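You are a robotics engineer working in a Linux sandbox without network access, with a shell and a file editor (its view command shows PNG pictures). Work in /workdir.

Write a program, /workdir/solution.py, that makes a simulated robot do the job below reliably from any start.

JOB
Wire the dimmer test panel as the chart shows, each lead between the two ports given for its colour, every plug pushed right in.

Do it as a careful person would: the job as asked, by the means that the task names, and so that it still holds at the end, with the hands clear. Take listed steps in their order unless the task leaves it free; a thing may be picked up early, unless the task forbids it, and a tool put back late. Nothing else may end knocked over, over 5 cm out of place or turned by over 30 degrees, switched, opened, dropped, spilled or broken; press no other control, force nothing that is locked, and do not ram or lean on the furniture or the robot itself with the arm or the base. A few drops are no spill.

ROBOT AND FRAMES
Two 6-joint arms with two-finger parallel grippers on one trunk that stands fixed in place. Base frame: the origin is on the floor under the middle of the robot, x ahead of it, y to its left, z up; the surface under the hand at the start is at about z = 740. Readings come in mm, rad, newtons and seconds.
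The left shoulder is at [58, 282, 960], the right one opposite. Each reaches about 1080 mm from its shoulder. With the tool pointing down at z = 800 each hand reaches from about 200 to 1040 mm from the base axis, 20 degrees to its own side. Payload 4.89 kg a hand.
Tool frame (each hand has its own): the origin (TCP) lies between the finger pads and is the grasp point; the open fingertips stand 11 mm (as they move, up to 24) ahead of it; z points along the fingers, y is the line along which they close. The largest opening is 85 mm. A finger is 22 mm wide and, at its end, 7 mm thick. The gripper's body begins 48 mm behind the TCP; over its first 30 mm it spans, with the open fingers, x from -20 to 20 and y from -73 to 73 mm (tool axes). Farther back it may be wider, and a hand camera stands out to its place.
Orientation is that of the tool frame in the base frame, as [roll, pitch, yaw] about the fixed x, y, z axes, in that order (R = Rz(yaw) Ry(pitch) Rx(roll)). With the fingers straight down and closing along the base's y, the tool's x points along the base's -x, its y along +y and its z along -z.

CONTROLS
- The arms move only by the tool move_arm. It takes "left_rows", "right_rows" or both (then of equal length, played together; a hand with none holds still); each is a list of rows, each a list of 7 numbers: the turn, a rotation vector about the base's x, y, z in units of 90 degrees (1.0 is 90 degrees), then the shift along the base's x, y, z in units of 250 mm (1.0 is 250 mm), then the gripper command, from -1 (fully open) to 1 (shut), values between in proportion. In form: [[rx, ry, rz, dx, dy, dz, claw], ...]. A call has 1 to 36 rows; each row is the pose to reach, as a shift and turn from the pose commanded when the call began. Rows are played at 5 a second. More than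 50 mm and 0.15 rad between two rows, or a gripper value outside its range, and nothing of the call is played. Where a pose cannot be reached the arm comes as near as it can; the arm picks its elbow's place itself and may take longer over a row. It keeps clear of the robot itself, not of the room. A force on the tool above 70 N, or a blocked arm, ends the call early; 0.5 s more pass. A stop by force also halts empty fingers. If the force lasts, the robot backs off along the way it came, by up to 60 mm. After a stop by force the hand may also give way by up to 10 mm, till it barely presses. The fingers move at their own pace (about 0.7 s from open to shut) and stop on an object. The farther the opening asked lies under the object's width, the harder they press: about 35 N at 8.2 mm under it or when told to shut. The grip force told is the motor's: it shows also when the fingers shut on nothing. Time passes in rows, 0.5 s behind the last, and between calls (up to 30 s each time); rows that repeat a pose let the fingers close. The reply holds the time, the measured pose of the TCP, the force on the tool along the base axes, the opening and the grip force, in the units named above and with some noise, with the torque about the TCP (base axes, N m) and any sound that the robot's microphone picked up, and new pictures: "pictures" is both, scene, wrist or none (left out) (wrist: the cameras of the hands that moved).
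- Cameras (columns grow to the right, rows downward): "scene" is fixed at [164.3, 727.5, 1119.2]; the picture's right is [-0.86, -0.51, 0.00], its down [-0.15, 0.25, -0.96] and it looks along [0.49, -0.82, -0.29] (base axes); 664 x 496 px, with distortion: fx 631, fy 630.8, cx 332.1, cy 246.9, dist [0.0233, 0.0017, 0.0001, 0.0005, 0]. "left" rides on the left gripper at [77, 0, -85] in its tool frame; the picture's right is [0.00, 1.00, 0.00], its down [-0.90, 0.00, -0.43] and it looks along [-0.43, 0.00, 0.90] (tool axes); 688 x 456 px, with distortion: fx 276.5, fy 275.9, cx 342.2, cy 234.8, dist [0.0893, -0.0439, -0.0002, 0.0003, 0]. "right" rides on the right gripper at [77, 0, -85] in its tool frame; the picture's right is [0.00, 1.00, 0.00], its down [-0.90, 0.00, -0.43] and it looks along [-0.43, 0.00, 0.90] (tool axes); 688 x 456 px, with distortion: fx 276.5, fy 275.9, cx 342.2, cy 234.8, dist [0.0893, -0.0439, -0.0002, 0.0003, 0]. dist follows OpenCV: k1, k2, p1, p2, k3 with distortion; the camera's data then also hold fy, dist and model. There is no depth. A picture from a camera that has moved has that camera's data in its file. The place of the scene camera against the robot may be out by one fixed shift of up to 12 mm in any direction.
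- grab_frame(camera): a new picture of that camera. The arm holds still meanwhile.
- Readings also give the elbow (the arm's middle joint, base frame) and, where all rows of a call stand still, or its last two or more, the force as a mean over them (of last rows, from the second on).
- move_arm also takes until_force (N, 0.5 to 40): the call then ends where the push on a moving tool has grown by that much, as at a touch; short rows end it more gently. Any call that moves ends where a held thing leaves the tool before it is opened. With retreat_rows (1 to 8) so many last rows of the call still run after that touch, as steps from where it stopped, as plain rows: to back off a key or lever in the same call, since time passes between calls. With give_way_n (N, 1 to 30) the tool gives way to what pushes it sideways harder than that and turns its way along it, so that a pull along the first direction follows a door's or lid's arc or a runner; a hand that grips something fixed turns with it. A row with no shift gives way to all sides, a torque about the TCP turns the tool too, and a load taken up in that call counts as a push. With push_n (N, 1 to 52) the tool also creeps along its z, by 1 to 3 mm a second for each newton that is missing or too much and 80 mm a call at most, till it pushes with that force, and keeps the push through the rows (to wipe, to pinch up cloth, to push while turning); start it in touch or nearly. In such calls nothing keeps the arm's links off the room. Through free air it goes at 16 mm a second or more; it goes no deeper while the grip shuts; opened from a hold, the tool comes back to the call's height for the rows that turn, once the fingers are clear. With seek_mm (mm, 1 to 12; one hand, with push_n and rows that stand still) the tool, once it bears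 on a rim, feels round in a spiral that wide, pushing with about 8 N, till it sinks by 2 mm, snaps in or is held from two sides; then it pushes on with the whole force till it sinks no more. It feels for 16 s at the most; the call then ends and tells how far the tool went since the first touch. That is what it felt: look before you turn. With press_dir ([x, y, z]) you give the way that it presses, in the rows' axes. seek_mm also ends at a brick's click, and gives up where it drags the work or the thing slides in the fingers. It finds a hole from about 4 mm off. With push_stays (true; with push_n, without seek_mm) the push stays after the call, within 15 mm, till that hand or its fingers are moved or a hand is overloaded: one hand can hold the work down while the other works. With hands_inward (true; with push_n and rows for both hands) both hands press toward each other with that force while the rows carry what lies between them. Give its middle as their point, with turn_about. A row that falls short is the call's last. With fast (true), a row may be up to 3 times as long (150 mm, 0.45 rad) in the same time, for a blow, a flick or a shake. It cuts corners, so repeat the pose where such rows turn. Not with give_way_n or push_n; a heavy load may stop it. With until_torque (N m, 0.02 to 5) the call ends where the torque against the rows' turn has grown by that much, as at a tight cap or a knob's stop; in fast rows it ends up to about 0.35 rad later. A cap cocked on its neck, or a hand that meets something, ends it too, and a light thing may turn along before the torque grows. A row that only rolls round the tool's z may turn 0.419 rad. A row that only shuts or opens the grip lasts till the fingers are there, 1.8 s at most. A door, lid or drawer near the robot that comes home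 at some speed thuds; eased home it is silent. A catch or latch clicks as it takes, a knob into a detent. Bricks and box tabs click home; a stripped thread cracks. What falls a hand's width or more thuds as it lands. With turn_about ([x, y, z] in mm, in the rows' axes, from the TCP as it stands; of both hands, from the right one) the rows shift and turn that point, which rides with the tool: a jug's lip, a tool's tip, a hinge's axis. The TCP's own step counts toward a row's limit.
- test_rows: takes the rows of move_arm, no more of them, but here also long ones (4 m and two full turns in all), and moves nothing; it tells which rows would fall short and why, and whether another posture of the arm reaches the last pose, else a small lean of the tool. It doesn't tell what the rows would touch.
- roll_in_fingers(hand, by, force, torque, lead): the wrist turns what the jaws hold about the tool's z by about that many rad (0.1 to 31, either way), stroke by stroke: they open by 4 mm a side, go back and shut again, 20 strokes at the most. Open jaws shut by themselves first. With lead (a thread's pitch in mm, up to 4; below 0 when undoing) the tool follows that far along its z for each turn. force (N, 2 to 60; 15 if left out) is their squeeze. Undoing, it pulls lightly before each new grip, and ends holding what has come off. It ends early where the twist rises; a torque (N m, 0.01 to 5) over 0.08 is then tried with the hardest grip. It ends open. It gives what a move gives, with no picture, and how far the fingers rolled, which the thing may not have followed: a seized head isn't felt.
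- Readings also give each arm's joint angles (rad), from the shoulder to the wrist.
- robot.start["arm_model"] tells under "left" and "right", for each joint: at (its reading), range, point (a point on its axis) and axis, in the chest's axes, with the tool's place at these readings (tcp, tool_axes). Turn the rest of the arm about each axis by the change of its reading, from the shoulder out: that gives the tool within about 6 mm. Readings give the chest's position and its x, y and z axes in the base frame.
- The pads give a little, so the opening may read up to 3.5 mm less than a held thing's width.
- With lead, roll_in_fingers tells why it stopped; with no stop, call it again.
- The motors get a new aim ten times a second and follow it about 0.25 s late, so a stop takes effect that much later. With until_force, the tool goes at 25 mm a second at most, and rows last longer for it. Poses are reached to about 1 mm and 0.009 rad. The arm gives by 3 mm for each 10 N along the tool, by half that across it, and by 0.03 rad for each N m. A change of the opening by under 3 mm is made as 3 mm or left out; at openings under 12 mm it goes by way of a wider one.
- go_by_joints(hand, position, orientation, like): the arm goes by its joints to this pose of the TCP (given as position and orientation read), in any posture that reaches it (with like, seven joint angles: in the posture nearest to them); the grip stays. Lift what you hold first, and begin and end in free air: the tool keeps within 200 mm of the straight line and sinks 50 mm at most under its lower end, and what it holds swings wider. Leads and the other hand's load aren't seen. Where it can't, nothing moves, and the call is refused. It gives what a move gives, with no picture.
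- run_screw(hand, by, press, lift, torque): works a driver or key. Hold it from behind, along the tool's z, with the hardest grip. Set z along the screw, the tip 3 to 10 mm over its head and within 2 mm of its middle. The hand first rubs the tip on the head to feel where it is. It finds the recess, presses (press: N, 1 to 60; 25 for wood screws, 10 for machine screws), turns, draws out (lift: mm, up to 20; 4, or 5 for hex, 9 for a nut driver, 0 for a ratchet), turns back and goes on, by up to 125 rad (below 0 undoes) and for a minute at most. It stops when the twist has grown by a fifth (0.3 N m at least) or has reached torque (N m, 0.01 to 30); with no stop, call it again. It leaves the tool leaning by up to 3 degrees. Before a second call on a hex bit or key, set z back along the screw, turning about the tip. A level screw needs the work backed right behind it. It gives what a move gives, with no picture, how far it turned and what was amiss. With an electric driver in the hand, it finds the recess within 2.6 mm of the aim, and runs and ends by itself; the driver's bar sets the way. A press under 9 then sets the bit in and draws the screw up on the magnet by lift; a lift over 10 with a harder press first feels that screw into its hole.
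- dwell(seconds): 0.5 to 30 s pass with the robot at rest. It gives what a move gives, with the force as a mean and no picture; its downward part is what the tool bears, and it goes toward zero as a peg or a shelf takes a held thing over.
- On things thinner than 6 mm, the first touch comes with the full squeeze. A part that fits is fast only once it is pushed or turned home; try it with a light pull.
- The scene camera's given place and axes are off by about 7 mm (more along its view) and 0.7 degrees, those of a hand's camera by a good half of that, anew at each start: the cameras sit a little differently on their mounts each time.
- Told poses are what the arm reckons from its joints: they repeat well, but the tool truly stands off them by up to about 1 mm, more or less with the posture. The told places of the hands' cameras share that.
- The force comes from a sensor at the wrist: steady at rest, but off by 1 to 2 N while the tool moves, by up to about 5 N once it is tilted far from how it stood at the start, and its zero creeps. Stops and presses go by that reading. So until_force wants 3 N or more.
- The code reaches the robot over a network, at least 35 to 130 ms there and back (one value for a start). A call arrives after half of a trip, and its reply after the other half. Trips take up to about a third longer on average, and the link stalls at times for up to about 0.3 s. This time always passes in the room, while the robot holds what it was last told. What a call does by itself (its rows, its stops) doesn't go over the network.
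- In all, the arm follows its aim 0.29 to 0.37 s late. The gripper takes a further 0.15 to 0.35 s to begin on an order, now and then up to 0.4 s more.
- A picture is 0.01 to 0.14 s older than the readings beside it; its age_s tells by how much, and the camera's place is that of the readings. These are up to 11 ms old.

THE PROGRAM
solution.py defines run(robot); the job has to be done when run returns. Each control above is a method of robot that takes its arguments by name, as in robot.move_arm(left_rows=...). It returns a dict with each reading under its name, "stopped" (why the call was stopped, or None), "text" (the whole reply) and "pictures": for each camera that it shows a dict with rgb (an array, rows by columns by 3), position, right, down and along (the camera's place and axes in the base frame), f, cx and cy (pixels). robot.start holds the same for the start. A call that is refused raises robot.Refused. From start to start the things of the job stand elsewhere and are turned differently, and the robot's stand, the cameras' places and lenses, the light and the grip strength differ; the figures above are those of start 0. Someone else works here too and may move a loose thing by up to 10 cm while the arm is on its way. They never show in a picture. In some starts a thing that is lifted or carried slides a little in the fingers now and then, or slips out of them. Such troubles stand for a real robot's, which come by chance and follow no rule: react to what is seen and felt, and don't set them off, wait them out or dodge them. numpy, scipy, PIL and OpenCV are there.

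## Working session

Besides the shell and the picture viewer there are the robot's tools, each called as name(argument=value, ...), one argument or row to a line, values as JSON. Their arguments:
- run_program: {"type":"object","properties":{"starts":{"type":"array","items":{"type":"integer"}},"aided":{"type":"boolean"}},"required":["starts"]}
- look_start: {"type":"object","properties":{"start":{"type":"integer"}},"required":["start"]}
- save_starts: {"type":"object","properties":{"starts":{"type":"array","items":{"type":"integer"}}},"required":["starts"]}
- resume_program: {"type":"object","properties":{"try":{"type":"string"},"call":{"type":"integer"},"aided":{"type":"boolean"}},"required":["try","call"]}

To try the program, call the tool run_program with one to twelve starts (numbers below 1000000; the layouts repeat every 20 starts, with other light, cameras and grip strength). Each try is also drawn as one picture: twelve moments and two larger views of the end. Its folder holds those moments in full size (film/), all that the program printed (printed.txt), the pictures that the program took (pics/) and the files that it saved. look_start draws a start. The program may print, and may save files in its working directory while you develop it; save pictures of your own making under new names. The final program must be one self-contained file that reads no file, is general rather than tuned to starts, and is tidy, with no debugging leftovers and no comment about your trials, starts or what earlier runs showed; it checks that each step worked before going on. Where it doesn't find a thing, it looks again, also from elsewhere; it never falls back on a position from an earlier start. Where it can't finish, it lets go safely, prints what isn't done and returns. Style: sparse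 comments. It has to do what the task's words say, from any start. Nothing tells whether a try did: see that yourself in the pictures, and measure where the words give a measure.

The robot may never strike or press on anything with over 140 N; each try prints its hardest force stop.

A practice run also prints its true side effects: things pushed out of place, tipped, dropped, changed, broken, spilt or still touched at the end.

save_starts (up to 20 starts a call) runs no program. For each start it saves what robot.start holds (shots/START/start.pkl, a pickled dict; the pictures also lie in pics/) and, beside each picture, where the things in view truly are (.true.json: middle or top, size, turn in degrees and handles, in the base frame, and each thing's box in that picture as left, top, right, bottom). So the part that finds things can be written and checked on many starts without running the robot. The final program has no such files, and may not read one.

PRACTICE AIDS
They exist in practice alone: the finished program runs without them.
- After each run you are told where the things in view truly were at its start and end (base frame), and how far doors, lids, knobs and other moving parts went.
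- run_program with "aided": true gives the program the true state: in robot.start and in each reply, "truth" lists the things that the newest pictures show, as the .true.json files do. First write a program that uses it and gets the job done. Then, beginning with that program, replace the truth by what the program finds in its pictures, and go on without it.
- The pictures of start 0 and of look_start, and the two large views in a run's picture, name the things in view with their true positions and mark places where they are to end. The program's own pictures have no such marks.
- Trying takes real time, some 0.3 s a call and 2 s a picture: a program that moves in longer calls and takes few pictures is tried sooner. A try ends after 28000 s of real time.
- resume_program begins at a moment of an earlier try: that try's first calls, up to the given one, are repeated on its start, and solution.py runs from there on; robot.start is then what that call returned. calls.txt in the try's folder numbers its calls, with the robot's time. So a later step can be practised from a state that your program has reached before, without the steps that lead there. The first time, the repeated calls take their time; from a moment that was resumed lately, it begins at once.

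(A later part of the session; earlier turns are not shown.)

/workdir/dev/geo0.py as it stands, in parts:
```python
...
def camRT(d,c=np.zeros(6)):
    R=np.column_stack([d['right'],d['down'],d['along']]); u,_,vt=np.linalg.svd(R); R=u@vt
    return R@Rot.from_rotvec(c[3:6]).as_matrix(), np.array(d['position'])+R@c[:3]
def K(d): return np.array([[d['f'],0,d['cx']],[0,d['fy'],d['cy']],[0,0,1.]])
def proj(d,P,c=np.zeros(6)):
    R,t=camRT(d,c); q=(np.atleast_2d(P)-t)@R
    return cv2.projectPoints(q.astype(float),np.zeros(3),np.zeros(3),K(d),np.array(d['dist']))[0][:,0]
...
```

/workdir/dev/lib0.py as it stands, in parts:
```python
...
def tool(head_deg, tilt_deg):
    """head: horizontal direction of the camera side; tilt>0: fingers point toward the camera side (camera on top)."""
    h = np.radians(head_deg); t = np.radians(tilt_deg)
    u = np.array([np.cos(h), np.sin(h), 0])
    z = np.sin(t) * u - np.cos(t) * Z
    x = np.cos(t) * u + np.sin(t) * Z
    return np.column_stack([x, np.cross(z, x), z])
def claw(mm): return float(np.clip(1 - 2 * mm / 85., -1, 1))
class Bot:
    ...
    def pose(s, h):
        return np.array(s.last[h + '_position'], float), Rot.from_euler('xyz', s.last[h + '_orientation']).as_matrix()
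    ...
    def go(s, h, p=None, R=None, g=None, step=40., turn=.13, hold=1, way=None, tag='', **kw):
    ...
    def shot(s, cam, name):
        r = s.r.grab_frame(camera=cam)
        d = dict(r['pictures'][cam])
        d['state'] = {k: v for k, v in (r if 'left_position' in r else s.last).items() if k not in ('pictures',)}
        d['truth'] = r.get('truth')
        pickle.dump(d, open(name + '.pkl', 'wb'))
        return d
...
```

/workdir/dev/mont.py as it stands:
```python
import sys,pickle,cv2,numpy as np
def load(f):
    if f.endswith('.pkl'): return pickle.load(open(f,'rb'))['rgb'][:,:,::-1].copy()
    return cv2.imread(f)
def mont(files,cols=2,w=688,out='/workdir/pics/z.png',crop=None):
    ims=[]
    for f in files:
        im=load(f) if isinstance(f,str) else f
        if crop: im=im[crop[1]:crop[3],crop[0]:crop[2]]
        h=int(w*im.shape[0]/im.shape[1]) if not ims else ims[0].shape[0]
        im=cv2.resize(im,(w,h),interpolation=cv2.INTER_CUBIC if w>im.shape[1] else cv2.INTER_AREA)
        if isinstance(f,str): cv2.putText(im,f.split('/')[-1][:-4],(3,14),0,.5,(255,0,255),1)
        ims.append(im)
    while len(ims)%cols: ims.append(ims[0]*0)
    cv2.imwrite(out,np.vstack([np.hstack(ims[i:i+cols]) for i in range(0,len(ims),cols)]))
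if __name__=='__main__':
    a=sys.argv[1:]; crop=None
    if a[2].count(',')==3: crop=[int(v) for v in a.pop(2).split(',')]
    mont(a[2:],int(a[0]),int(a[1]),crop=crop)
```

```bash
cd /workdir/runs/003_start0; head -12 printed.txt; python3 /workdir/dev/mont.py 3 600 a0.pkl a1.pkl a1s.pkl a2.pkl a3.pkl a3s.pkl a3r.pkl a4r.pkl a4.pkl a6.pkl a6r.pkl a6s.pkl
```

```text
 right t 3.8 p [ 520.1 -260.2  900.3] err [ 0.1 -0.2  0.3] [ 0.04 -0.27  0.03] F [0.0, 0.5, -4.1] w 85.1 0.1 stop None
 left t 7.6 p [546.5 236.  850.8] err [ 0.5 -0.2  0.8] [-0.09  0.23 -0.01] F [-2.3, -0.1, -1.9] w 25.5 0.2 stop None
 left t 9.1 p [545.6 235.4 785. ] err [-0.4 -0.8  0. ] [-0.03  0.23 -0.12] F [-1.9, -0.5, -1.1] w 25.5 0.0 stop None
 left t 10.8 p [546.1 236.  776.5] err [ 0.1 -0.2  0. ] [-0.03  0.23 -0.12] F [-2.3, -0.3, -1.4] w 25.5 0.1 stop None
tip [16.05 -0.   43.63]
close left t 13.2 p [546.1 236.  776.5] err [ 0.1 -0.2  0. ] [-0.03  0.23 -0.12] F [-2.1, -0.3, -1.2] w 12.3 35.3 stop None
 left t 15.0 p [545.9 236.1 830.3] err [-0.1 -0.1  0.3] [-0.03  0.15  0.07] F [-1.8, -0.6, -2.4] w 12.3 34.5 stop None
 left t 19.9 p [600.9 161.1 897.5] err [-0.6  0.1  0.3] [-0.15  0.08 -0.18] F [-1.9, 0.9, -0.7] w 12.3 35.1 stop None
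 left t 21.9 p [601.2 131.2 835.4] err [-0.3  0.2  0.2] [-0.23  0.08 -0.14] F [-1.5, 1.0, -0.2] w 12.3 35.1 stop None
 right t 25.2 p [599.2  10.1 859.8] err [-0.8  0.1 -0.2] [-0.14  0.04  0.21] F [0.2, -0.4, -5.3] w 85.1 0.0 stop None
 left t 26.8 p [601.1 131.1 829.1] err [-0.4  0.1 -0.1] [-0.23  0.08 -0.14] F [-2.0, 0.8, -0.3] w 12.3 35.0 stop None
dz 0 left t 28.5 p [600.9 131.3 827.1] err [-0.6  0.3 -0.1] [-0.23  0.08 -0.14] F [-1.9, 0.3, -0.4] w 12.3 35.0 stop None
```

View /workdir/pics/z.png

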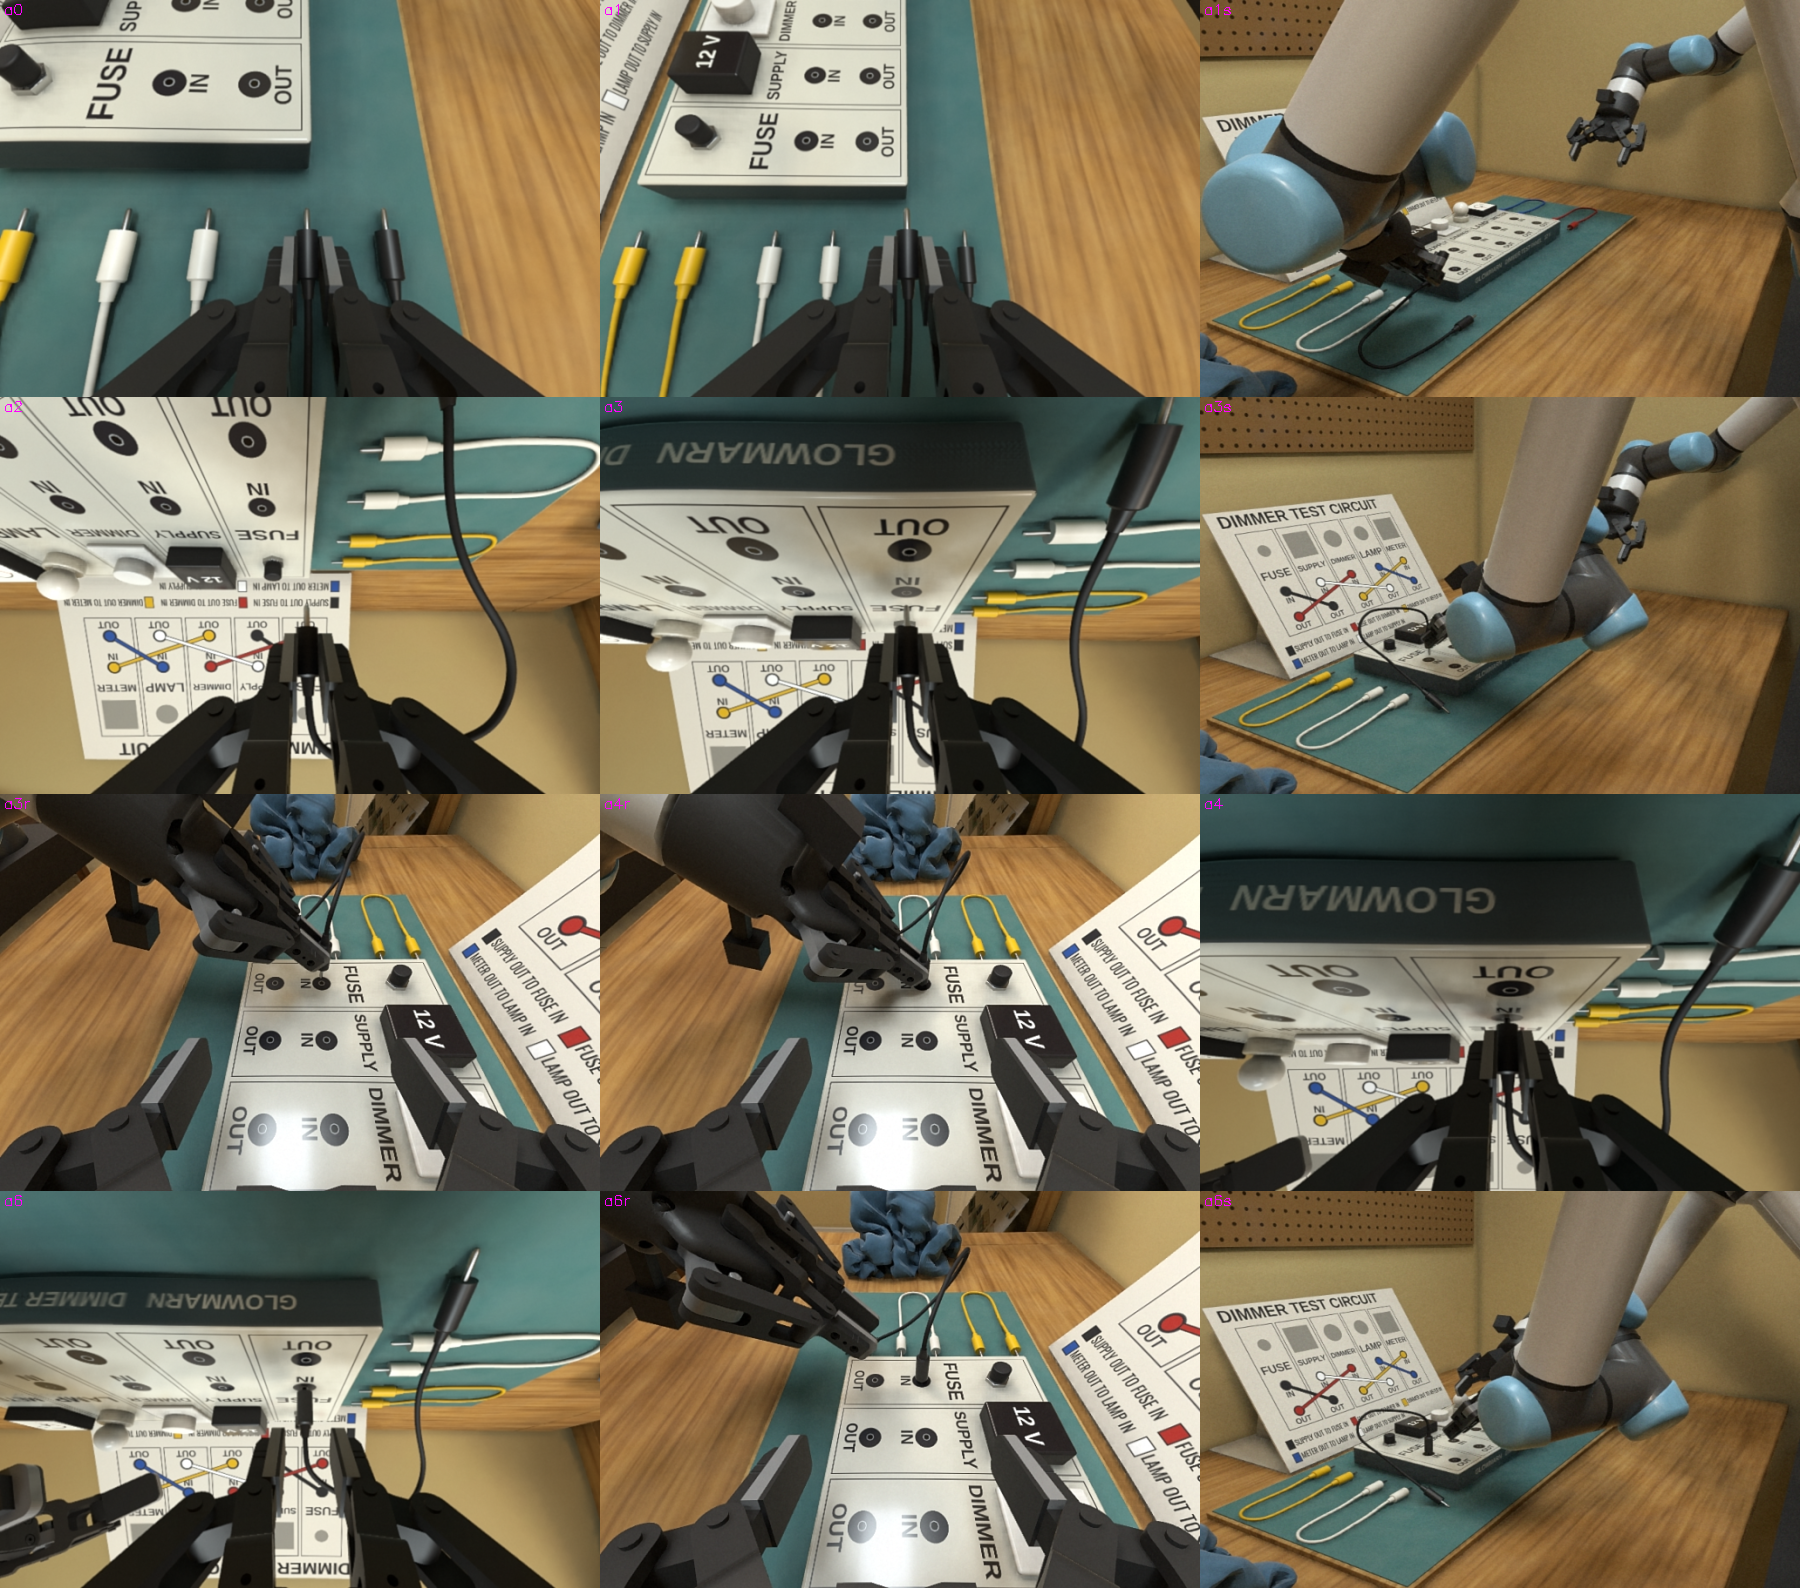

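```bash
cd /workdir/dev; cat > e3.py <<'EOF'
def plugs(d, c): return [(t['centre'], t['tilt'], t['foot_top_z']) for t in d['truth'] if t['name'] == c + ' test plug']
def run(robot):
    b = Bot(robot); h = 'left'
    R = tool(270, 45)
    b.go(h, [546, 236.2, 850], R, g=claw(26))
    b.go(h, [546, 236.2, 785], hold=1)
    b.go(h, [546, 236.2, 776.5], hold=2, step=5)
    tip = R.T @ (np.array([546, 194, 757]) - b.cmd[h][0]); print('tip', tip)
    b.go(h, g=1, hold=5, tag='close')
    b.go(h, [546, 236.2, 830], hold=2)
    Ri = tool(180, -45); S = np.array([575, 67, 785.])
    b.go(h, S + [0, 0, 50] - Ri @ tip, Ri, hold=2)
    for off in [(0, 1.5), (0, 2.5), (0, 3.5), (1.5, 0), (2.5, 0), (-2.5, 0), (-3.5, 0), (0, 5)]:
        b.go(h, S + [*off, 3] - Ri @ tip, hold=2)
        r = b.go(h, S + [*off, -6] - Ri @ tip, hold=3, step=1.5, tag=f'OFF {off}')
        print('   tipz', b.pose(h)[0] + b.pose(h)[1] @ tip - S, plugs(b.shot(h, 'x'), 'black'))
        b.go(h, S + [*off, 6] - Ri @ tip, hold=1, step=3)
    b.go(h, S + [0, 0, 3] - Ri @ tip, hold=2)
    for dz in [-6, -12, -16, -20, -23, -26, -29, -32, -35, -38]:
        r = b.go(h, S + [0, 0, dz] - Ri @ tip, hold=3, step=1.5, tag=f'dz {dz}')
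        print('   tipz', b.pose(h)[0] + b.pose(h)[1] @ tip - S, plugs(b.shot(h, f'p{-dz}'), 'black'), r['text'].split('\n')[-1][:100])
        if abs(r['left_wrist_force'][2]) > 48: break
    b.go(h, S + [0, 0, -14] - Ri @ tip, hold=3, step=3)
    b.go(h, g=claw(24), hold=4)
    b.go(h, b.cmd[h][0] - Ri[:, 2] * 60, hold=2); b.shot(h, 'a6')
    print(plugs(b.shot('scene', 'a6s'), 'black'))
EOF
cat lib0.py e3.py > ../solution.py
```

```text
(no output)
```

run_program(
  starts=[0],
  aided=true,
)

```text
start 0: the program ran to its end; ended at 95 s after 64 calls; force stops 2, the hardest at 70 N; side effects: none; picture: runs/004_start0/film.png
truly, at the start (base frame, mm): black test lead middle [524.0, 307.0, 754.0]; black test plug middle [502.0, 214.0, 757.0], turned 171.0 degrees; black test plug middle [546.0, 214.0, 757.0], turned 4.0 degrees; red test lead middle [564.0, -301.0, 754.0]; red test plug middle [542.0, -208.0, 757.0], turned 15.0 degrees; red test plug middle [586.0, -208.0, 757.0], turned 168.0 degrees; yellow test lead middle [724.0, 307.0, 754.0]; yellow test plug middle [702.0, 214.0, 757.0], turned 173.0 degrees; yellow test plug middle [746.0, 214.0, 757.0], turned 6.0 degrees; blue test lead middle [684.0, -301.0, 754.0]; blue test plug middle [662.0, -208.0, 757.0], turned 14.0 degrees; blue test plug middle [706.0, -208.0, 757.0], turned 16.0 degrees; white test lead middle [624.0, 307.0, 754.0]; white test plug middle [602.0, 214.0, 757.0], turned 171.0 degrees; white test plug middle [646.0, 214.0, 757.0], turned 4.0 degrees; blue t-shirt middle [603.0, 534.0, 786.0], its own corners (two of the hem, then the upper outer ends) [[561.0, 436.0, 742.0], [579.0, 468.0, 741.0], [642.0, 437.0, 770.0], [629.0, 438.0, 744.0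]], the middle of its top edge [624.0, 593.0, 819.0], 12% lying open
truly, at the end (base frame, mm): black test lead middle [629.0, 163.0, 775.0]; black test plug middle [522.0, 185.0, 757.0], turned -89.0 degrees; black test plug middle [577.0, 72.0, 791.0], turned -43.0 degrees; red test lead middle [564.0, -301.0, 754.0]; red test plug middle [542.0, -208.0, 757.0], turned 173.0 degrees; red test plug middle [586.0, -208.0, 757.0], turned 176.0 degrees; yellow test lead middle [724.0, 307.0, 754.0]; yellow test plug middle [702.0, 214.0, 757.0], turned 4.0 degrees; yellow test plug middle [746.0, 214.0, 757.0], turned 2.0 degrees; blue test lead middle [684.0, -301.0, 754.0]; blue test plug middle [662.0, -208.0, 757.0], turned 172.0 degrees; blue test plug middle [706.0, -208.0, 757.0], turned 171.0 degrees; white test lead middle [624.0, 307.0, 754.0]; white test plug middle [602.0, 214.0, 757.0], turned 3.0 degrees; white test plug middle [646.0, 214.0, 757.0], turned 2.0 degrees; dimmer test panel middle [639.0, 3.0, 788.0], turned -90.0 degrees
.0]), ([576.0, 67.0, 802.0], 35, [781.0, 823.0])] chest axes: [[1.0, 0.0, 0.0002], [0.0, 1.0, 0.0001], [-0.0002, -0.0001, 1.0]]
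dz -26 left t 79.5 p [559.3  66.7 810.2] err [ 3.8 -0.3  9. ] [-0.26 -1.3   0.45] F [8.1, 0.1, 18.3] w 11.7 35.3 stop None
   tipz [  4.75  -0.33 -16.55] [([520.0, 184.0, 758.0], 72, [744.0, 772.0]), ([576.0, 67.0, 799.0], 48, [780.0, 818.0])] chest axes: [[1.0, 0.0, 0.0001], [0.0, 1.0, 0.0001], [-0.0001, -0.0001, 1.0]]
dz -29 left t 81.5 p [554.2  67.2 809.7] err [-1.3  0.2 11.5] [ 0.07 -1.01  0.56] F [-4.9, 5.1, 22.2] w 11.7 34.8 stop None
   tipz [ -0.56   0.44 -17.15] [([520.0, 184.0, 758.0], 72, [744.0, 772.0]), ([571.0, 67.0, 799.0], 49, [780.0, 818.0])] chest axes: [[1.0, 0.0, 0.0006], [0.0, 1.0, 0.0], [-0.0006, 0.0, 1.0]]
dz -32 left t 83.5 p [553.4  67.1 809.8] err [-2.1  0.1 14.6] [ 0.02 -1.18  0.62] F [4.7, 0.3, 20.3] w 11.7 34.6 stop None
   tipz [ -1.24   0.33 -16.99] [([520.0, 184.0, 758.0], 72, [744.0, 772.0]), ([571.0, 67.0, 799.0], 49, [780.0, 818.0])] chest axes: [[1.0, 0.0, 0.0007], [0.0, 1.0, 0.0], [-0.0007, 0.0, 1.0]]
dz -35 left t 84.9 p [553.5  67.5 809.8] err [-2.   0.5 17.6] [-0.06 -1.18  0.54] F [-3.0, 0.5, 2.3] w 11.7 35.0 stop stopped in row 4 (left hand): the force on the tool passed its limit at 70 N (the readings are from after the stop); the commanded pose is now the measured one
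   tipz [ -1.14   0.65 -16.99] [([520.0, 184.0, 758.0], 72, [744.0, 772.0]), ([571.0, 68.0, 799.0], 49, [780.0, 818.0])] stopped in row 4 (left hand): the force on the tool passed its limit at 70 N (the readings are from 
dz -38 left t 88.4 p [553.3  66.2 809.5] err [-2.2 -0.8 20.3] [ 0.07 -1.6   0.45] F [-4.0, 0.5, 4.0] w 11.2 34.7 stop stopped in row 14 (left hand): the force on the tool passed its limit at 70 N (the readings are from after the stop); the commanded pose is now the measured one
   tipz [ -0.18  -0.44 -16.7 ] [([520.0, 184.0, 758.0], 72, [744.0, 772.0]), ([571.0, 67.0, 799.0], 48, [780.0, 818.0])] stopped in row 14 (left hand): the force on the tool passed its limit at 70 N (the readings are from
 left t 90.6 p [556.5  67.3 812.8] err [ 1.   0.3 -0.4] [0. 0. 0.] F [-2.3, 0.4, -0.9] w 11.2 34.5 stop None
 left t 92.9 p [556.4  67.3 812.8] err [ 0.9  0.3 -0.4] [0. 0. 0.] F [-2.4, 0.8, -0.8] w 24.4 0.0 stop None
 left t 94.5 p [514.1  67.1 854.6] err [ 1.03  0.1  -1.03] [0. 0. 0.] F [-1.8, 0.1, -1.3] w 24.4 0.0 stop None
[([522.0, 185.0, 757.0], 90, [749.0, 765.0]), ([577.0, 72.0, 791.0], 86, [782.0, 800.0])]
```

```bash
cd /workdir/runs/004_start0; grep -E "OFF|tipz|dz|^\[" printed.txt | sed -e 's/left t//; s/stop None//' | cut -c1-190; python3 /workdir/dev/mont.py 3 600 p20.pkl a6.pkl a6s.pkl
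```

```text
OFF (0, 1.5)  20.0 p [555.4  68.1 826.8] err [-0.1 -0.4  5.6] [-0.06 -0.72  0.31] F [-1.6, 1.0, 12.7] w 11.7 34.8 
   tipz [ 0.43  1.16 -0.15] [([516.0, 184.0, 764.0], 53, [746.0, 781.0]), ([572.0, 68.0, 804.0], 14, [783.0, 826.0])]
OFF (0, 2.5)  26.3 p [555.5  69.3 826.7] err [ 0.  -0.2  5.5] [-0.06 -0.72  0.31] F [-2.0, 1.3, 12.3] w 11.7 35.2 
   tipz [ 0.53  2.36 -0.25] [([516.0, 184.0, 763.0], 55, [746.0, 780.0]), ([572.0, 69.0, 804.0], 14, [783.0, 826.0])]
OFF (0, 3.5)  32.4 p [555.1  70.4 826.8] err [-0.4 -0.1  5.6] [-0.06 -0.49  0.26] F [-2.6, 1.5, 10.7] w 11.7 35.0 
   tipz [-0.04  3.44 -0.23] [([516.0, 184.0, 763.0], 56, [746.0, 780.0]), ([572.0, 70.0, 804.0], 15, [783.0, 826.0])]
OFF (1.5, 0)  38.4 p [556.9  66.9 826.6] err [-0.1 -0.1  5.4] [-0.06 -0.49  0.2 ] F [-2.7, 1.3, 10.6] w 11.7 35.2 
   tipz [ 1.76 -0.08 -0.43] [([516.0, 183.0, 763.0], 57, [746.0, 779.0]), ([573.0, 67.0, 804.0], 15, [783.0, 826.0])]
OFF (2.5, 0)  44.5 p [557.8  67.2 826.3] err [-0.2  0.2  5.1] [-0.06 -0.49  0.26] F [-2.7, 1.5, 10.2] w 11.7 34.8 
   tipz [ 2.66  0.24 -0.73] [([516.0, 183.0, 763.0], 57, [746.0, 779.0]), ([574.0, 67.0, 804.0], 16, [783.0, 826.0])]
OFF (-2.5, 0)  50.5 p [553.3  66.8 826.4] err [ 0.3 -0.2  5.2] [-0.06 -0.49  0.2 ] F [-2.1, 1.5, 10.3] w 11.7 34.9 
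   tipz [-1.84 -0.18 -0.63] [([516.0, 183.0, 763.0], 56, [746.0, 780.0]), ([569.0, 67.0, 804.0], 16, [783.0, 826.0])]
OFF (-3.5, 0)  56.6 p [551.9  66.9 826.4] err [-0.1 -0.1  5.2] [-0.06 -0.49  0.26] F [-2.5, 1.5, 11.0] w 11.7 34.7 
   tipz [-3.24 -0.06 -0.63] [([516.0, 183.0, 763.0], 56, [746.0, 780.0]), ([568.0, 67.0, 804.0], 16, [783.0, 826.0])]
OFF (0, 5)  62.8 p [554.9  71.5 826.2] err [-0.6 -0.5  5. ] [-0.02 -0.49  0.3 ] F [-2.4, 1.7, 10.6] w 11.7 34.6 
   tipz [-0.24  4.59 -0.83] [([517.0, 184.0, 763.0], 57, [746.0, 779.0]), ([571.0, 72.0, 804.0], 17, [783.0, 826.0])]
dz -6  68.8 p [555.2  66.7 826.2] err [-0.3 -0.3  5. ] [-0.06 -0.49  0.2 ] F [-2.5, 1.3, 10.2] w 11.7 34.7 
   tipz [ 0.06 -0.28 -0.83] [([517.0, 183.0, 763.0], 58, [746.0, 779.0]), ([571.0, 67.0, 804.0], 17, [783.0, 826.0])] chest axes: [[1.0, 0.0, 0.0002], [0.0, 1.0, 0.0], [-0.0002, 0.0, 1.0]]
dz -12  71.2 p [557.2  66.8 824.9] err [ 1.7 -0.2  9.7] [-0.3 -1.3  0.3] F [2.1, 1.0, 20.3] w 11.7 34.8 
   tipz [ 2.65 -0.31 -1.85] [([517.0, 183.0, 762.0], 61, [746.0, 778.0]), ([572.0, 67.0, 804.0], 21, [782.0, 825.0])] chest axes: [[1.0, 0.0, 0.0003], [0.0, 1.0, 0.0], [-0.0003, 0.0, 1.0]]
dz -16  73.3 p [558.   66.8 823.5] err [ 2.5 -0.2 12.3] [-0.41 -1.93  0.34] F [6.1, 0.5, 25.9] w 11.2 34.8 
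   tipz [ 3.91 -0.38 -3.02] [([518.0, 183.0, 761.0], 63, [745.0, 777.0]), ([573.0, 67.0, 803.0], 24, [782.0, 825.0])] chest axes: [[1.0, 0.0, 0.0003], [0.0, 1.0, 0.0001], [-0.0003, -0.0001, 
dz -20  75.5 p [559.4  66.6 821. ] err [ 3.9 -0.4 13.8] [-0.4  -2.1   0.46] F [8.5, 1.4, 28.8] w 11.7 34.0 
   tipz [ 5.43 -0.53 -5.46] [([518.0, 184.0, 760.0], 65, [745.0, 776.0]), ([574.0, 67.0, 803.0], 28, [781.0, 824.0])] chest axes: [[1.0, 0.0, 0.0003], [0.0, 1.0, 0.0], [-0.0003, 0.0, 1.0]]
dz -23  77.5 p [560.3  66.6 816.3] err [ 4.8 -0.4 12.1] [-0.41 -1.99  0.46] F [10.9, 0.5, 25.8] w 11.7 34.4 
   tipz [  6.25  -0.54 -10.2 ] [([519.0, 184.0, 760.0], 68, [745.0, 775.0]), ([576.0, 67.0, 802.0], 35, [781.0, 823.0])] chest axes: [[1.0, 0.0, 0.0002], [0.0, 1.0, 0.0001], [-0.0002, -0.000
dz -26  79.5 p [559.3  66.7 810.2] err [ 3.8 -0.3  9. ] [-0.26 -1.3   0.45] F [8.1, 0.1, 18.3] w 11.7 35.3 
   tipz [  4.75  -0.33 -16.55] [([520.0, 184.0, 758.0], 72, [744.0, 772.0]), ([576.0, 67.0, 799.0], 48, [780.0, 818.0])] chest axes: [[1.0, 0.0, 0.0001], [0.0, 1.0, 0.0001], [-0.0001, -0.000
dz -29  81.5 p [554.2  67.2 809.7] err [-1.3  0.2 11.5] [ 0.07 -1.01  0.56] F [-4.9, 5.1, 22.2] w 11.7 34.8 
   tipz [ -0.56   0.44 -17.15] [([520.0, 184.0, 758.0], 72, [744.0, 772.0]), ([571.0, 67.0, 799.0], 49, [780.0, 818.0])] chest axes: [[1.0, 0.0, 0.0006], [0.0, 1.0, 0.0], [-0.0006, 0.0, 1.0]
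dz -32  83.5 p [553.4  67.1 809.8] err [-2.1  0.1 14.6] [ 0.02 -1.18  0.62] F [4.7, 0.3, 20.3] w 11.7 34.6 
   tipz [ -1.24   0.33 -16.99] [([520.0, 184.0, 758.0], 72, [744.0, 772.0]), ([571.0, 67.0, 799.0], 49, [780.0, 818.0])] chest axes: [[1.0, 0.0, 0.0007], [0.0, 1.0, 0.0], [-0.0007, 0.0, 1.0]
dz -35  84.9 p [553.5  67.5 809.8] err [-2.   0.5 17.6] [-0.06 -1.18  0.54] F [-3.0, 0.5, 2.3] w 11.7 35.0 stop stopped in row 4 (left hand): the force on the tool passed its limit at 70 N (
   tipz [ -1.14   0.65 -16.99] [([520.0, 184.0, 758.0], 72, [744.0, 772.0]), ([571.0, 68.0, 799.0], 49, [780.0, 818.0])] stopped in row 4 (left hand): the force on the tool passed its limit 
dz -38  88.4 p [553.3  66.2 809.5] err [-2.2 -0.8 20.3] [ 0.07 -1.6   0.45] F [-4.0, 0.5, 4.0] w 11.2 34.7 stop stopped in row 14 (left hand): the force on the tool passed its limit at 70 N 
   tipz [ -0.18  -0.44 -16.7 ] [([520.0, 184.0, 758.0], 72, [744.0, 772.0]), ([571.0, 67.0, 799.0], 48, [780.0, 818.0])] stopped in row 14 (left hand): the force on the tool passed its limit
[([522.0, 185.0, 757.0], 90, [749.0, 765.0]), ([577.0, 72.0, 791.0], 86, [782.0, 800.0])]
```

View /workdir/pics/z.png

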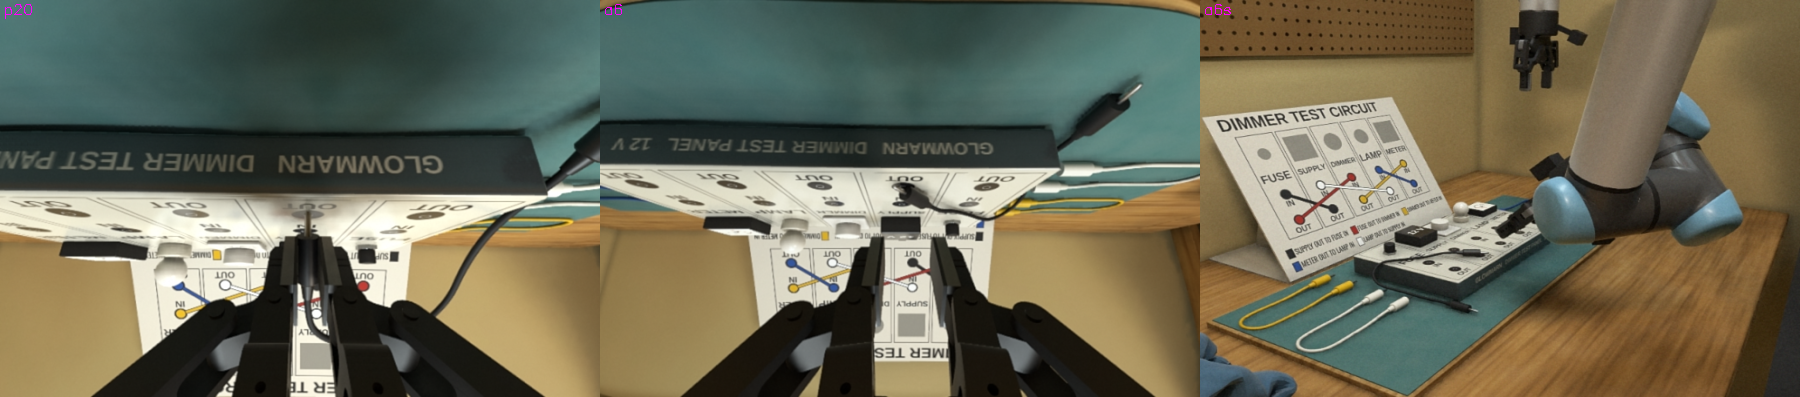

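```bash
cd /workdir/dev; cat > e3.py <<'EOF'
def plugs(d, c): return [(t['centre'], t['tilt']) for t in d['truth'] if t['name'] == c + ' test plug']
def run(robot):
    b = Bot(robot); h = 'left'
    R = tool(270, 45)
    b.go(h, [546, 236.2, 850], R, g=claw(26))
    b.go(h, [546, 236.2, 785], hold=1)
    b.go(h, [546, 236.2, 776.5], hold=2, step=5)
    tip = R.T @ (np.array([546, 194, 757]) - b.cmd[h][0]); print('tip', tip)
    b.go(h, g=1, hold=5, tag='close')
    b.go(h, [546, 236.2, 830], hold=2); print('   tipz', plugs(b.shot(h, 'x'), 'black'))
    Ri = tool(180, -45); S = np.array([575, 67, 785.])
    b.go(h, S + [0, 0, 50] - Ri @ tip, Ri, hold=2); print('   tipz', plugs(b.shot(h, 'x'), 'black'))
    for off in [(0, 0), (0, 1), (1, 0), (-1, 0), (0, -1.5), (0, 2), (2, 0), (-2, 0)]:
        b.go(h, S + [*off, 3] - Ri @ tip, hold=2)
        r = b.go(h, S + [*off, -3.5] - Ri @ tip, hold=3, step=1.5, tag=f'OFF {off}')
        print('   tipz', b.pose(h)[0] + b.pose(h)[1] @ tip - S, plugs(b.shot(h, 'x'), 'black'))
        b.go(h, S + [*off, 6] - Ri @ tip, hold=1, step=3)
    b.go(h, S + [0, 0, 3] - Ri @ tip, hold=2)
    for dz in [-6, -12, -16, -20, -23, -26, -29, -32]:
        r = b.go(h, S + [0, 0, dz] - Ri @ tip, hold=3, step=1.5, tag=f'dz {dz}')
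        pl = plugs(b.shot(h, f'p{-dz}'), 'black')
        print('   tipz', b.pose(h)[0] + b.pose(h)[1] @ tip - S, pl, r['text'].split('\n')[-1][:60] if 'chest' not in r['text'].split('\n')[-1] else '')
        if abs(r['left_wrist_force'][2]) > 42 or pl[1][1] > 12: break
    b.go(h, S + [0, 0, -14] - Ri @ tip, hold=3, step=3)
    b.go(h, g=claw(24), hold=4)
    b.go(h, b.cmd[h][0] - Ri[:, 2] * 60, hold=2); b.shot(h, 'a6')
    print(plugs(b.shot('scene', 'a6s'), 'black'))
EOF
cat lib0.py e3.py > ../solution.py
```

```text
(no output)
```

run_program(
  starts=[0],
  aided=true,
)

```text
start 0: the program ran to its end; ended at 90 s after 62 calls; force stops 0; side effects: none; picture: runs/005_start0/film.png
truly, at the start (base frame, mm): black test lead middle [524.0, 307.0, 754.0]; black test plug middle [502.0, 214.0, 757.0], turned 171.0 degrees; black test plug middle [546.0, 214.0, 757.0], turned 4.0 degrees; red test lead middle [564.0, -301.0, 754.0]; red test plug middle [542.0, -208.0, 757.0], turned 15.0 degrees; red test plug middle [586.0, -208.0, 757.0], turned 168.0 degrees; yellow test lead middle [724.0, 307.0, 754.0]; yellow test plug middle [702.0, 214.0, 757.0], turned 173.0 degrees; yellow test plug middle [746.0, 214.0, 757.0], turned 6.0 degrees; blue test lead middle [684.0, -301.0, 754.0]; blue test plug middle [662.0, -208.0, 757.0], turned 14.0 degrees; blue test plug middle [706.0, -208.0, 757.0], turned 16.0 degrees; white test lead middle [624.0, 307.0, 754.0]; white test plug middle [602.0, 214.0, 757.0], turned 171.0 degrees; white test plug middle [646.0, 214.0, 757.0], turned 4.0 degrees; blue t-shirt middle [603.0, 534.0, 786.0], its own corners (two of the hem, then the upper outer ends) [[561.0, 436.0, 742.0], [579.0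, 468.0, 741.0], [642.0, 437.0, 770.0], [629.0, 438.0, 744.0]], the middle of its top edge [624.0, 593.0, 819.0], 12% lying open
truly, at the end (base frame, mm): black test lead middle [585.0, 133.0, 844.0]; black test plug middle [512.0, 184.0, 763.0], turned -32.0 degrees; black test plug middle [575.0, 67.0, 791.0], turned -8.0 degrees; red test lead middle [564.0, -301.0, 754.0]; red test plug middle [542.0, -208.0, 757.0], turned 15.0 degrees; red test plug middle [586.0, -208.0, 757.0], turned 168.0 degrees; yellow test lead middle [724.0, 307.0, 754.0]; yellow test plug middle [702.0, 214.0, 757.0], turned 173.0 degrees; yellow test plug middle [746.0, 214.0, 757.0], turned 6.0 degrees; blue test lead middle [684.0, -301.0, 754.0]; blue test plug middle [662.0, -208.0, 757.0], turned 14.0 degrees; blue test plug middle [706.0, -208.0, 757.0], turned 16.0 degrees; white test lead middle [624.0, 307.0, 754.0]; white test plug middle [602.0, 214.0, 757.0], turned 171.0 degrees; white test plug middle [646.0, 214.0, 757.0], turned 4.0 degrees; dimmer test panel middle [639.0, 3.0, 788.0], turned -90.0 degrees
.   3.4] [ 0.02 -0.32  0.34] F [-2.8, 1.2, 5.8] w 12.3 34.4 stop None
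   tipz [-1.96  0.14  0.01] [([510.0, 184.0, 765.0], 49), ([572.0, 67.0, 805.0], 0)]
 left t 63.6 p [553.4  67.  832.8] err [-0.1 -0.  -0.4] [0.02 0.08 0.23] F [-2.0, 0.8, -0.7] w 12.3 34.6 stop None
 left t 65.0 p [555.8  67.3 830. ] err [ 0.3  0.3 -0.2] [0.02 0.08 0.23] F [-2.0, 0.5, -0.6] w 12.3 34.7 stop None
dz -6 left t 67.6 p [555.7  66.8 823. ] err [ 0.2 -0.2  1.8] [ 0.02 -0.21  0.23] F [-2.3, 1.1, 5.1] w 12.3 34.9 stop None
   tipz [ 0.35 -0.1  -4.13] [([511.0, 184.0, 764.0], 51), ([575.0, 67.0, 801.0], 1)] 
dz -12 left t 70.0 p [555.5  66.9 819.2] err [ 0.  -0.1  4. ] [-0.06 -0.38  0.26] F [-2.5, 0.9, 9.1] w 12.3 34.6 stop None
   tipz [ 0.28 -0.06 -7.87] [([511.0, 184.0, 764.0], 52), ([575.0, 67.0, 797.0], 1)] 
dz -16 left t 72.2 p [555.2  67.1 817.8] err [-0.3  0.1  6.6] [-0.06 -0.78  0.37] F [-3.0, 1.2, 15.2] w 12.3 34.6 stop None
   tipz [ 0.27  0.18 -9.13] [([511.0, 184.0, 764.0], 52), ([575.0, 67.0, 796.0], 1)] 
dz -20 left t 74.4 p [555.5  66.7 814.4] err [ 0.  -0.3  7.2] [-0.14 -0.89  0.23] F [-2.6, 1.4, 15.6] w 12.3 35.2 stop None
   tipz [  0.66  -0.32 -12.49] [([511.0, 184.0, 764.0], 53), ([575.0, 67.0, 793.0], 1)] heard: snap
dz -23 left t 76.5 p [555.2  66.6 812.9] err [-0.3 -0.4  8.7] [-0.14 -1.01  0.35] F [-3.0, 1.5, 18.6] w 12.3 35.1 stop None
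   tipz [  0.44  -0.38 -13.95] [([512.0, 184.0, 763.0], 54), ([575.0, 67.0, 791.0], 1)] 
dz -26 left t 78.5 p [555.8  66.7 812.5] err [ 0.3 -0.3 11.3] [-0.21 -1.53  0.49] F [-1.9, 1.8, 25.2] w 12.3 34.7 stop None
   tipz [  1.42  -0.28 -14.17] [([512.0, 184.0, 763.0], 56), ([575.0, 67.0, 791.0], 0)] 
dz -29 left t 80.5 p [555.7  66.9 810.8] err [ 0.2 -0.1 12.6] [-0.33 -1.81  0.43] F [0.1, 1.0, 27.2] w 12.3 34.4 stop None
   tipz [  1.53  -0.19 -15.76] [([512.0, 184.0, 763.0], 56), ([575.0, 67.0, 791.0], 0)] 
dz -32 left t 82.5 p [555.9  66.8 809.7] err [ 0.4 -0.2 14.5] [-0.01 -1.58  0.48] F [-1.9, -0.7, 32.1] w 12.3 34.5 stop None
   tipz [  1.56  -0.04 -16.95] [([512.0, 184.0, 763.0], 56), ([575.0, 67.0, 791.0], 0)] 
 left t 85.3 p [556.1  66.9 810.2] err [ 0.6 -0.1 -3. ] [-0.02  0.19  0.07] F [2.7, -1.0, -7.0] w 12.3 34.6 stop None
 left t 87.9 p [556.1  66.8 810.2] err [ 0.6 -0.2 -3. ] [-0.02  0.19  0.07] F [-1.7, 0.3, -0.3] w 23.5 0.0 stop None
 left t 89.6 p [512.7  67.4 855.8] err [-0.37  0.4   0.17] [-0.06  0.02  0.14] F [-1.4, 0.3, -0.8] w 23.5 0.2 stop None
[([512.0, 184.0, 763.0], 56), ([575.0, 67.0, 791.0], 0)]
```

```bash
cd /workdir/runs/005_start0; grep -E "OFF|tipz|dz|^\[|close" printed.txt | sed -e 's/left t//; s/stop None//' | cut -c1-170
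```

```text
close  9.5 p [545.8 236.1 776.3] err [-0.2 -0.1 -0.2] [0.19 0.06 0.04] F [-2.2, -0.2, -1.1] w 12.3 34.7 
   tipz [([500.0, 214.0, 757.0], 90), ([546.0, 214.0, 810.0], 90)]
   tipz [([506.0, 185.0, 768.0], 35), ([574.0, 67.0, 855.0], 1)]
OFF (0, 0)  20.1 p [555.7  67.5 824.4] err [0.2 0.5 0.7] [-0.27 -0.21  0.22] F [0.2, 0.8, 1.5] w 12.3 34.9 
   tipz [ 0.35  0.38 -2.73] [([510.0, 185.0, 765.0], 49), ([575.0, 67.0, 802.0], 1)]
OFF (0, 1)  26.2 p [555.7  67.5 824.5] err [ 0.2 -0.5  0.8] [-0.27 -0.21  0.05] F [0.2, -2.4, 1.9] w 12.3 35.3 
   tipz [ 0.35  0.32 -2.63] [([510.0, 185.0, 765.0], 49), ([575.0, 67.0, 802.0], 1)]
OFF (1, 0)  32.1 p [555.9  67.  824.6] err [-0.6 -0.   0.9] [ 0.15 -0.03  0.24] F [-2.7, 2.1, 2.1] w 12.3 34.8 
   tipz [ 0.42  0.19 -2.59] [([510.0, 184.0, 765.0], 50), ([575.0, 67.0, 802.0], 0)]
OFF (-1, 0)  38.1 p [554.8  66.8 826.1] err [ 0.3 -0.2  2.4] [-0.06 -0.32  0.26] F [-0.8, 0.8, 4.6] w 12.3 34.6 
   tipz [-0.46 -0.16 -0.99] [([510.0, 184.0, 765.0], 48), ([574.0, 67.0, 804.0], 1)]
OFF (0, -1.5)  44.0 p [555.4  66.3 825.8] err [-0.1  0.8  2.1] [ 0.06 -0.21  0.27] F [-2.3, 1.6, 4.8] w 12.3 34.6 
   tipz [ 0.05 -0.56 -1.33] [([510.0, 184.0, 765.0], 50), ([574.0, 66.0, 804.0], 1)]
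OFF (0, 2)  49.8 p [555.5  68.2 826.3] err [ 0.  -0.8  2.6] [-0.14 -0.21  0.12] F [-1.9, -0.9, 4.3] w 12.3 34.4 
   tipz [ 0.15  1.13 -0.83] [([511.0, 185.0, 765.0], 50), ([574.0, 68.0, 804.0], 1)]
OFF (2, 0)  55.7 p [556.9  66.7 826.2] err [-0.6 -0.3  2.5] [-0.02 -0.09  0.3 ] F [-3.7, 1.3, 4.9] w 12.3 34.8 
   tipz [ 1.47 -0.22 -0.97] [([511.0, 184.0, 764.0], 50), ([576.0, 67.0, 804.0], 0)]
OFF (-2, 0)  61.6 p [553.3  67.  827.1] err [-0.2 -0.   3.4] [ 0.02 -0.32  0.34] F [-2.8, 1.2, 5.8] w 12.3 34.4 
   tipz [-1.96  0.14  0.01] [([510.0, 184.0, 765.0], 49), ([572.0, 67.0, 805.0], 0)]
dz -6  67.6 p [555.7  66.8 823. ] err [ 0.2 -0.2  1.8] [ 0.02 -0.21  0.23] F [-2.3, 1.1, 5.1] w 12.3 34.9 
   tipz [ 0.35 -0.1  -4.13] [([511.0, 184.0, 764.0], 51), ([575.0, 67.0, 801.0], 1)] 
dz -12  70.0 p [555.5  66.9 819.2] err [ 0.  -0.1  4. ] [-0.06 -0.38  0.26] F [-2.5, 0.9, 9.1] w 12.3 34.6 
   tipz [ 0.28 -0.06 -7.87] [([511.0, 184.0, 764.0], 52), ([575.0, 67.0, 797.0], 1)] 
dz -16  72.2 p [555.2  67.1 817.8] err [-0.3  0.1  6.6] [-0.06 -0.78  0.37] F [-3.0, 1.2, 15.2] w 12.3 34.6 
   tipz [ 0.27  0.18 -9.13] [([511.0, 184.0, 764.0], 52), ([575.0, 67.0, 796.0], 1)] 
dz -20  74.4 p [555.5  66.7 814.4] err [ 0.  -0.3  7.2] [-0.14 -0.89  0.23] F [-2.6, 1.4, 15.6] w 12.3 35.2 
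   tipz [  0.66  -0.32 -12.49] [([511.0, 184.0, 764.0], 53), ([575.0, 67.0, 793.0], 1)] heard: snap
dz -23  76.5 p [555.2  66.6 812.9] err [-0.3 -0.4  8.7] [-0.14 -1.01  0.35] F [-3.0, 1.5, 18.6] w 12.3 35.1 
   tipz [  0.44  -0.38 -13.95] [([512.0, 184.0, 763.0], 54), ([575.0, 67.0, 791.0], 1)] 
dz -26  78.5 p [555.8  66.7 812.5] err [ 0.3 -0.3 11.3] [-0.21 -1.53  0.49] F [-1.9, 1.8, 25.2] w 12.3 34.7 
   tipz [  1.42  -0.28 -14.17] [([512.0, 184.0, 763.0], 56), ([575.0, 67.0, 791.0], 0)] 
dz -29  80.5 p [555.7  66.9 810.8] err [ 0.2 -0.1 12.6] [-0.33 -1.81  0.43] F [0.1, 1.0, 27.2] w 12.3 34.4 
   tipz [  1.53  -0.19 -15.76] [([512.0, 184.0, 763.0], 56), ([575.0, 67.0, 791.0], 0)] 
dz -32  82.5 p [555.9  66.8 809.7] err [ 0.4 -0.2 14.5] [-0.01 -1.58  0.48] F [-1.9, -0.7, 32.1] w 12.3 34.5 
   tipz [  1.56  -0.04 -16.95] [([512.0, 184.0, 763.0], 56), ([575.0, 67.0, 791.0], 0)] 
[([512.0, 184.0, 763.0], 56), ([575.0, 67.0, 791.0], 0)]
```

```bash
cd /workdir/dev; cat > cs.py <<'EOF'
from geo0 import *
import json
out={}
for s in range(20):
    D=pickle.load(open(f'../shots/{s}/start.pkl','rb')); o=np.array([50,-50,0]) if s==3 else np.zeros(3)
    for h in ['left','right']:
        d=D['pictures'][h]; im=cv2.GaussianBlur(d['rgb'].astype(np.float32),(0,0),.8)
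        sg=1 if h=='left' else -1
        pts={'mat':[575,300,751] if sg>0 else [625,-290,751],'wood':[620,405*sg,740],'panel':[598,3+sg*150,785]}
        if sg>0: pts.update(black=[546,221,757],white=[624-22,221,757],yellow=[702,221,757])
        else: pts.update(red=[586,-215,757],blue=[662,-215,757])
        v={}
        for k,p in pts.items():
            u=proj(d,np.array(p)+o)[0]
            if not(5<u[0]<683 and 5<u[1]<290): continue
            pa=im[int(u[1])-4:int(u[1])+5,int(u[0])-3:int(u[0])+4].reshape(-1,3)
            if k in('mat','wood','panel'): c=np.median(pa,0)
            else:
                dd=np.linalg.norm(np.log(pa+3)-np.log(v['mat']+3),axis=1); c=np.median(pa[dd>=np.percentile(dd,60)],0)
            v[k]=c
        for k,c in v.items():
            l=np.log(c+6); m=np.log(v['mat']+6)
            out.setdefault(k,[]).append([*c,l[0]-l[1],l[2]-l[1],(l-m)[0]-(l-m)[1],(l-m)[2]-(l-m)[1],(l-m)[1]])
for k,a in out.items():
    a=np.array(a); print(k,len(a)); print('  min',a.min(0),'\n  med',np.median(a,0),'\n  max',a.max(0))
d=pickle.load(open('../shots/0/start.pkl','rb'))['pictures']['right']
def hit(d,u,z):
    R,t=camRT(d); n=cv2.undistortPoints(np.array([[u]],float),K(d),np.array(d['dist']))[0,0]; r=R@np.r_[n,1]; return t+r*(z-t[2])/r[2]
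print('wall',hit(d,(62,30),740),hit(d,(163,325),740),hit(d,(300,341),740),'chart foot',hit(d,(404,251),740),hit(d,(395,340),740),'board',hit(d,(288,240),751))
EOF
python3 cs.py; grep -ho '"name": "wiring chart"[^}]*' ../runs/*/pics/*true* 2>/dev/null | head -1; python3 -c "
import pickle
for t in pickle.load(open('../runs/003_start0/a6s.pkl','rb'))['truth']+pickle.load(open('../runs/003_start0/a2.pkl','rb'))['truth']+pickle.load(open('../runs/002_start0/closed.pkl','rb'))['truth']:
    if 'chart' in t['name'] or 'board' in t['name']: print(t)"
```

```text
mat 40
  min [32.29 49.69 45.41 -0.4  -0.12  0.    0.    0.  ] 
  med [ 82.07 117.11 107.93  -0.33  -0.07   0.     0.     0.  ] 
  max [117.14 172.49 167.08  -0.27  -0.02   0.     0.     0.  ]
wood 40
  min [72.24 48.65 23.04  0.22 -0.63  0.61 -0.55 -0.16] 
  med [153.74 109.67  59.6    0.32  -0.56   0.66  -0.5   -0.06] 
  max [207.39 160.98  96.79   0.37  -0.49   0.73  -0.44   0.05]
panel 40
  min [97.95 94.15 83.42 -0.06 -0.13  0.31 -0.05  0.38] 
  med [217.27 216.48 200.2    0.01  -0.08   0.34  -0.02   0.58] 
  max [254.89 254.87 254.65   0.06  -0.     0.41   0.07   0.89]
black 19
  min [34.31 34.67 33.45 -0.23 -0.11  0.11 -0.01 -1.18] 
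  med [44.89 46.92 45.9  -0.07 -0.05  0.26  0.02 -0.88] 
  max [67.98 77.41 78.75  0.05  0.02  0.34  0.05 -0.67]
white 20
  min [205.26 204.69 197.42  -0.06  -0.08   0.28   0.01   0.38] 
  med [245.56 247.44 234.12   0.    -0.04   0.32   0.02   0.62] 
  max [254.89 254.97 254.9    0.04   0.     0.37   0.07   0.71]
yellow 19
  min [188.43 153.56  41.86   0.01  -1.33   0.38  -1.23   0.23] 
  med [231.75 194.59  62.95   0.17  -1.07   0.5   -0.96   0.39] 
  max [254.67 251.12  92.3    0.24  -0.79   0.53  -0.74   0.53]
red 20
  min [60.96 17.81 13.46  0.83 -0.21  1.2  -0.14 -0.88] 
  med [131.75  44.78  38.64   0.98  -0.15   1.33  -0.08  -0.76] 
  max [177.47  62.96  57.99   1.15  -0.07   1.48  -0.02  -0.6 ]
blue 20
  min [18.94 32.51 54.39 -0.55  0.34 -0.19  0.38 -0.56] 
  med [ 40.71  68.48 112.48  -0.44   0.46  -0.09   0.54  -0.38] 
  max [ 70.55 104.58 174.98  -0.37   0.57   0.03   0.61  -0.09]
wall [ 519.09 -597.62  740.  ] [ 950.15 -601.94  740.  ] [ 993.66 -363.78  740.  ] chart foot [ 802.09 -186.4   740.  ] [ 991.14 -186.46  740.  ] board [ 776.81 -366.85  751.  ]
{'name': 'teal project board', 'centre': [624.0, 3.0, 745.0], 'size': [740.0, 320.0, 11.0], 'yaw': -90.0, 'tilt': 0, 'foot_top_z': [740.0, 751.0]}
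{'name': 'wiring chart', 'centre': [897.0, 21.0, 873.0], 'size': [420.0, 193.0, 265.0], 'yaw': -90.0, 'tilt': 0, 'foot_top_z': [740.0, 1005.0]}
{'name': 'teal project board', 'centre': [624.0, 3.0, 745.0], 'size': [740.0, 320.0, 11.0], 'yaw': -90.0, 'tilt': 0, 'foot_top_z': [740.0, 751.0]}
```

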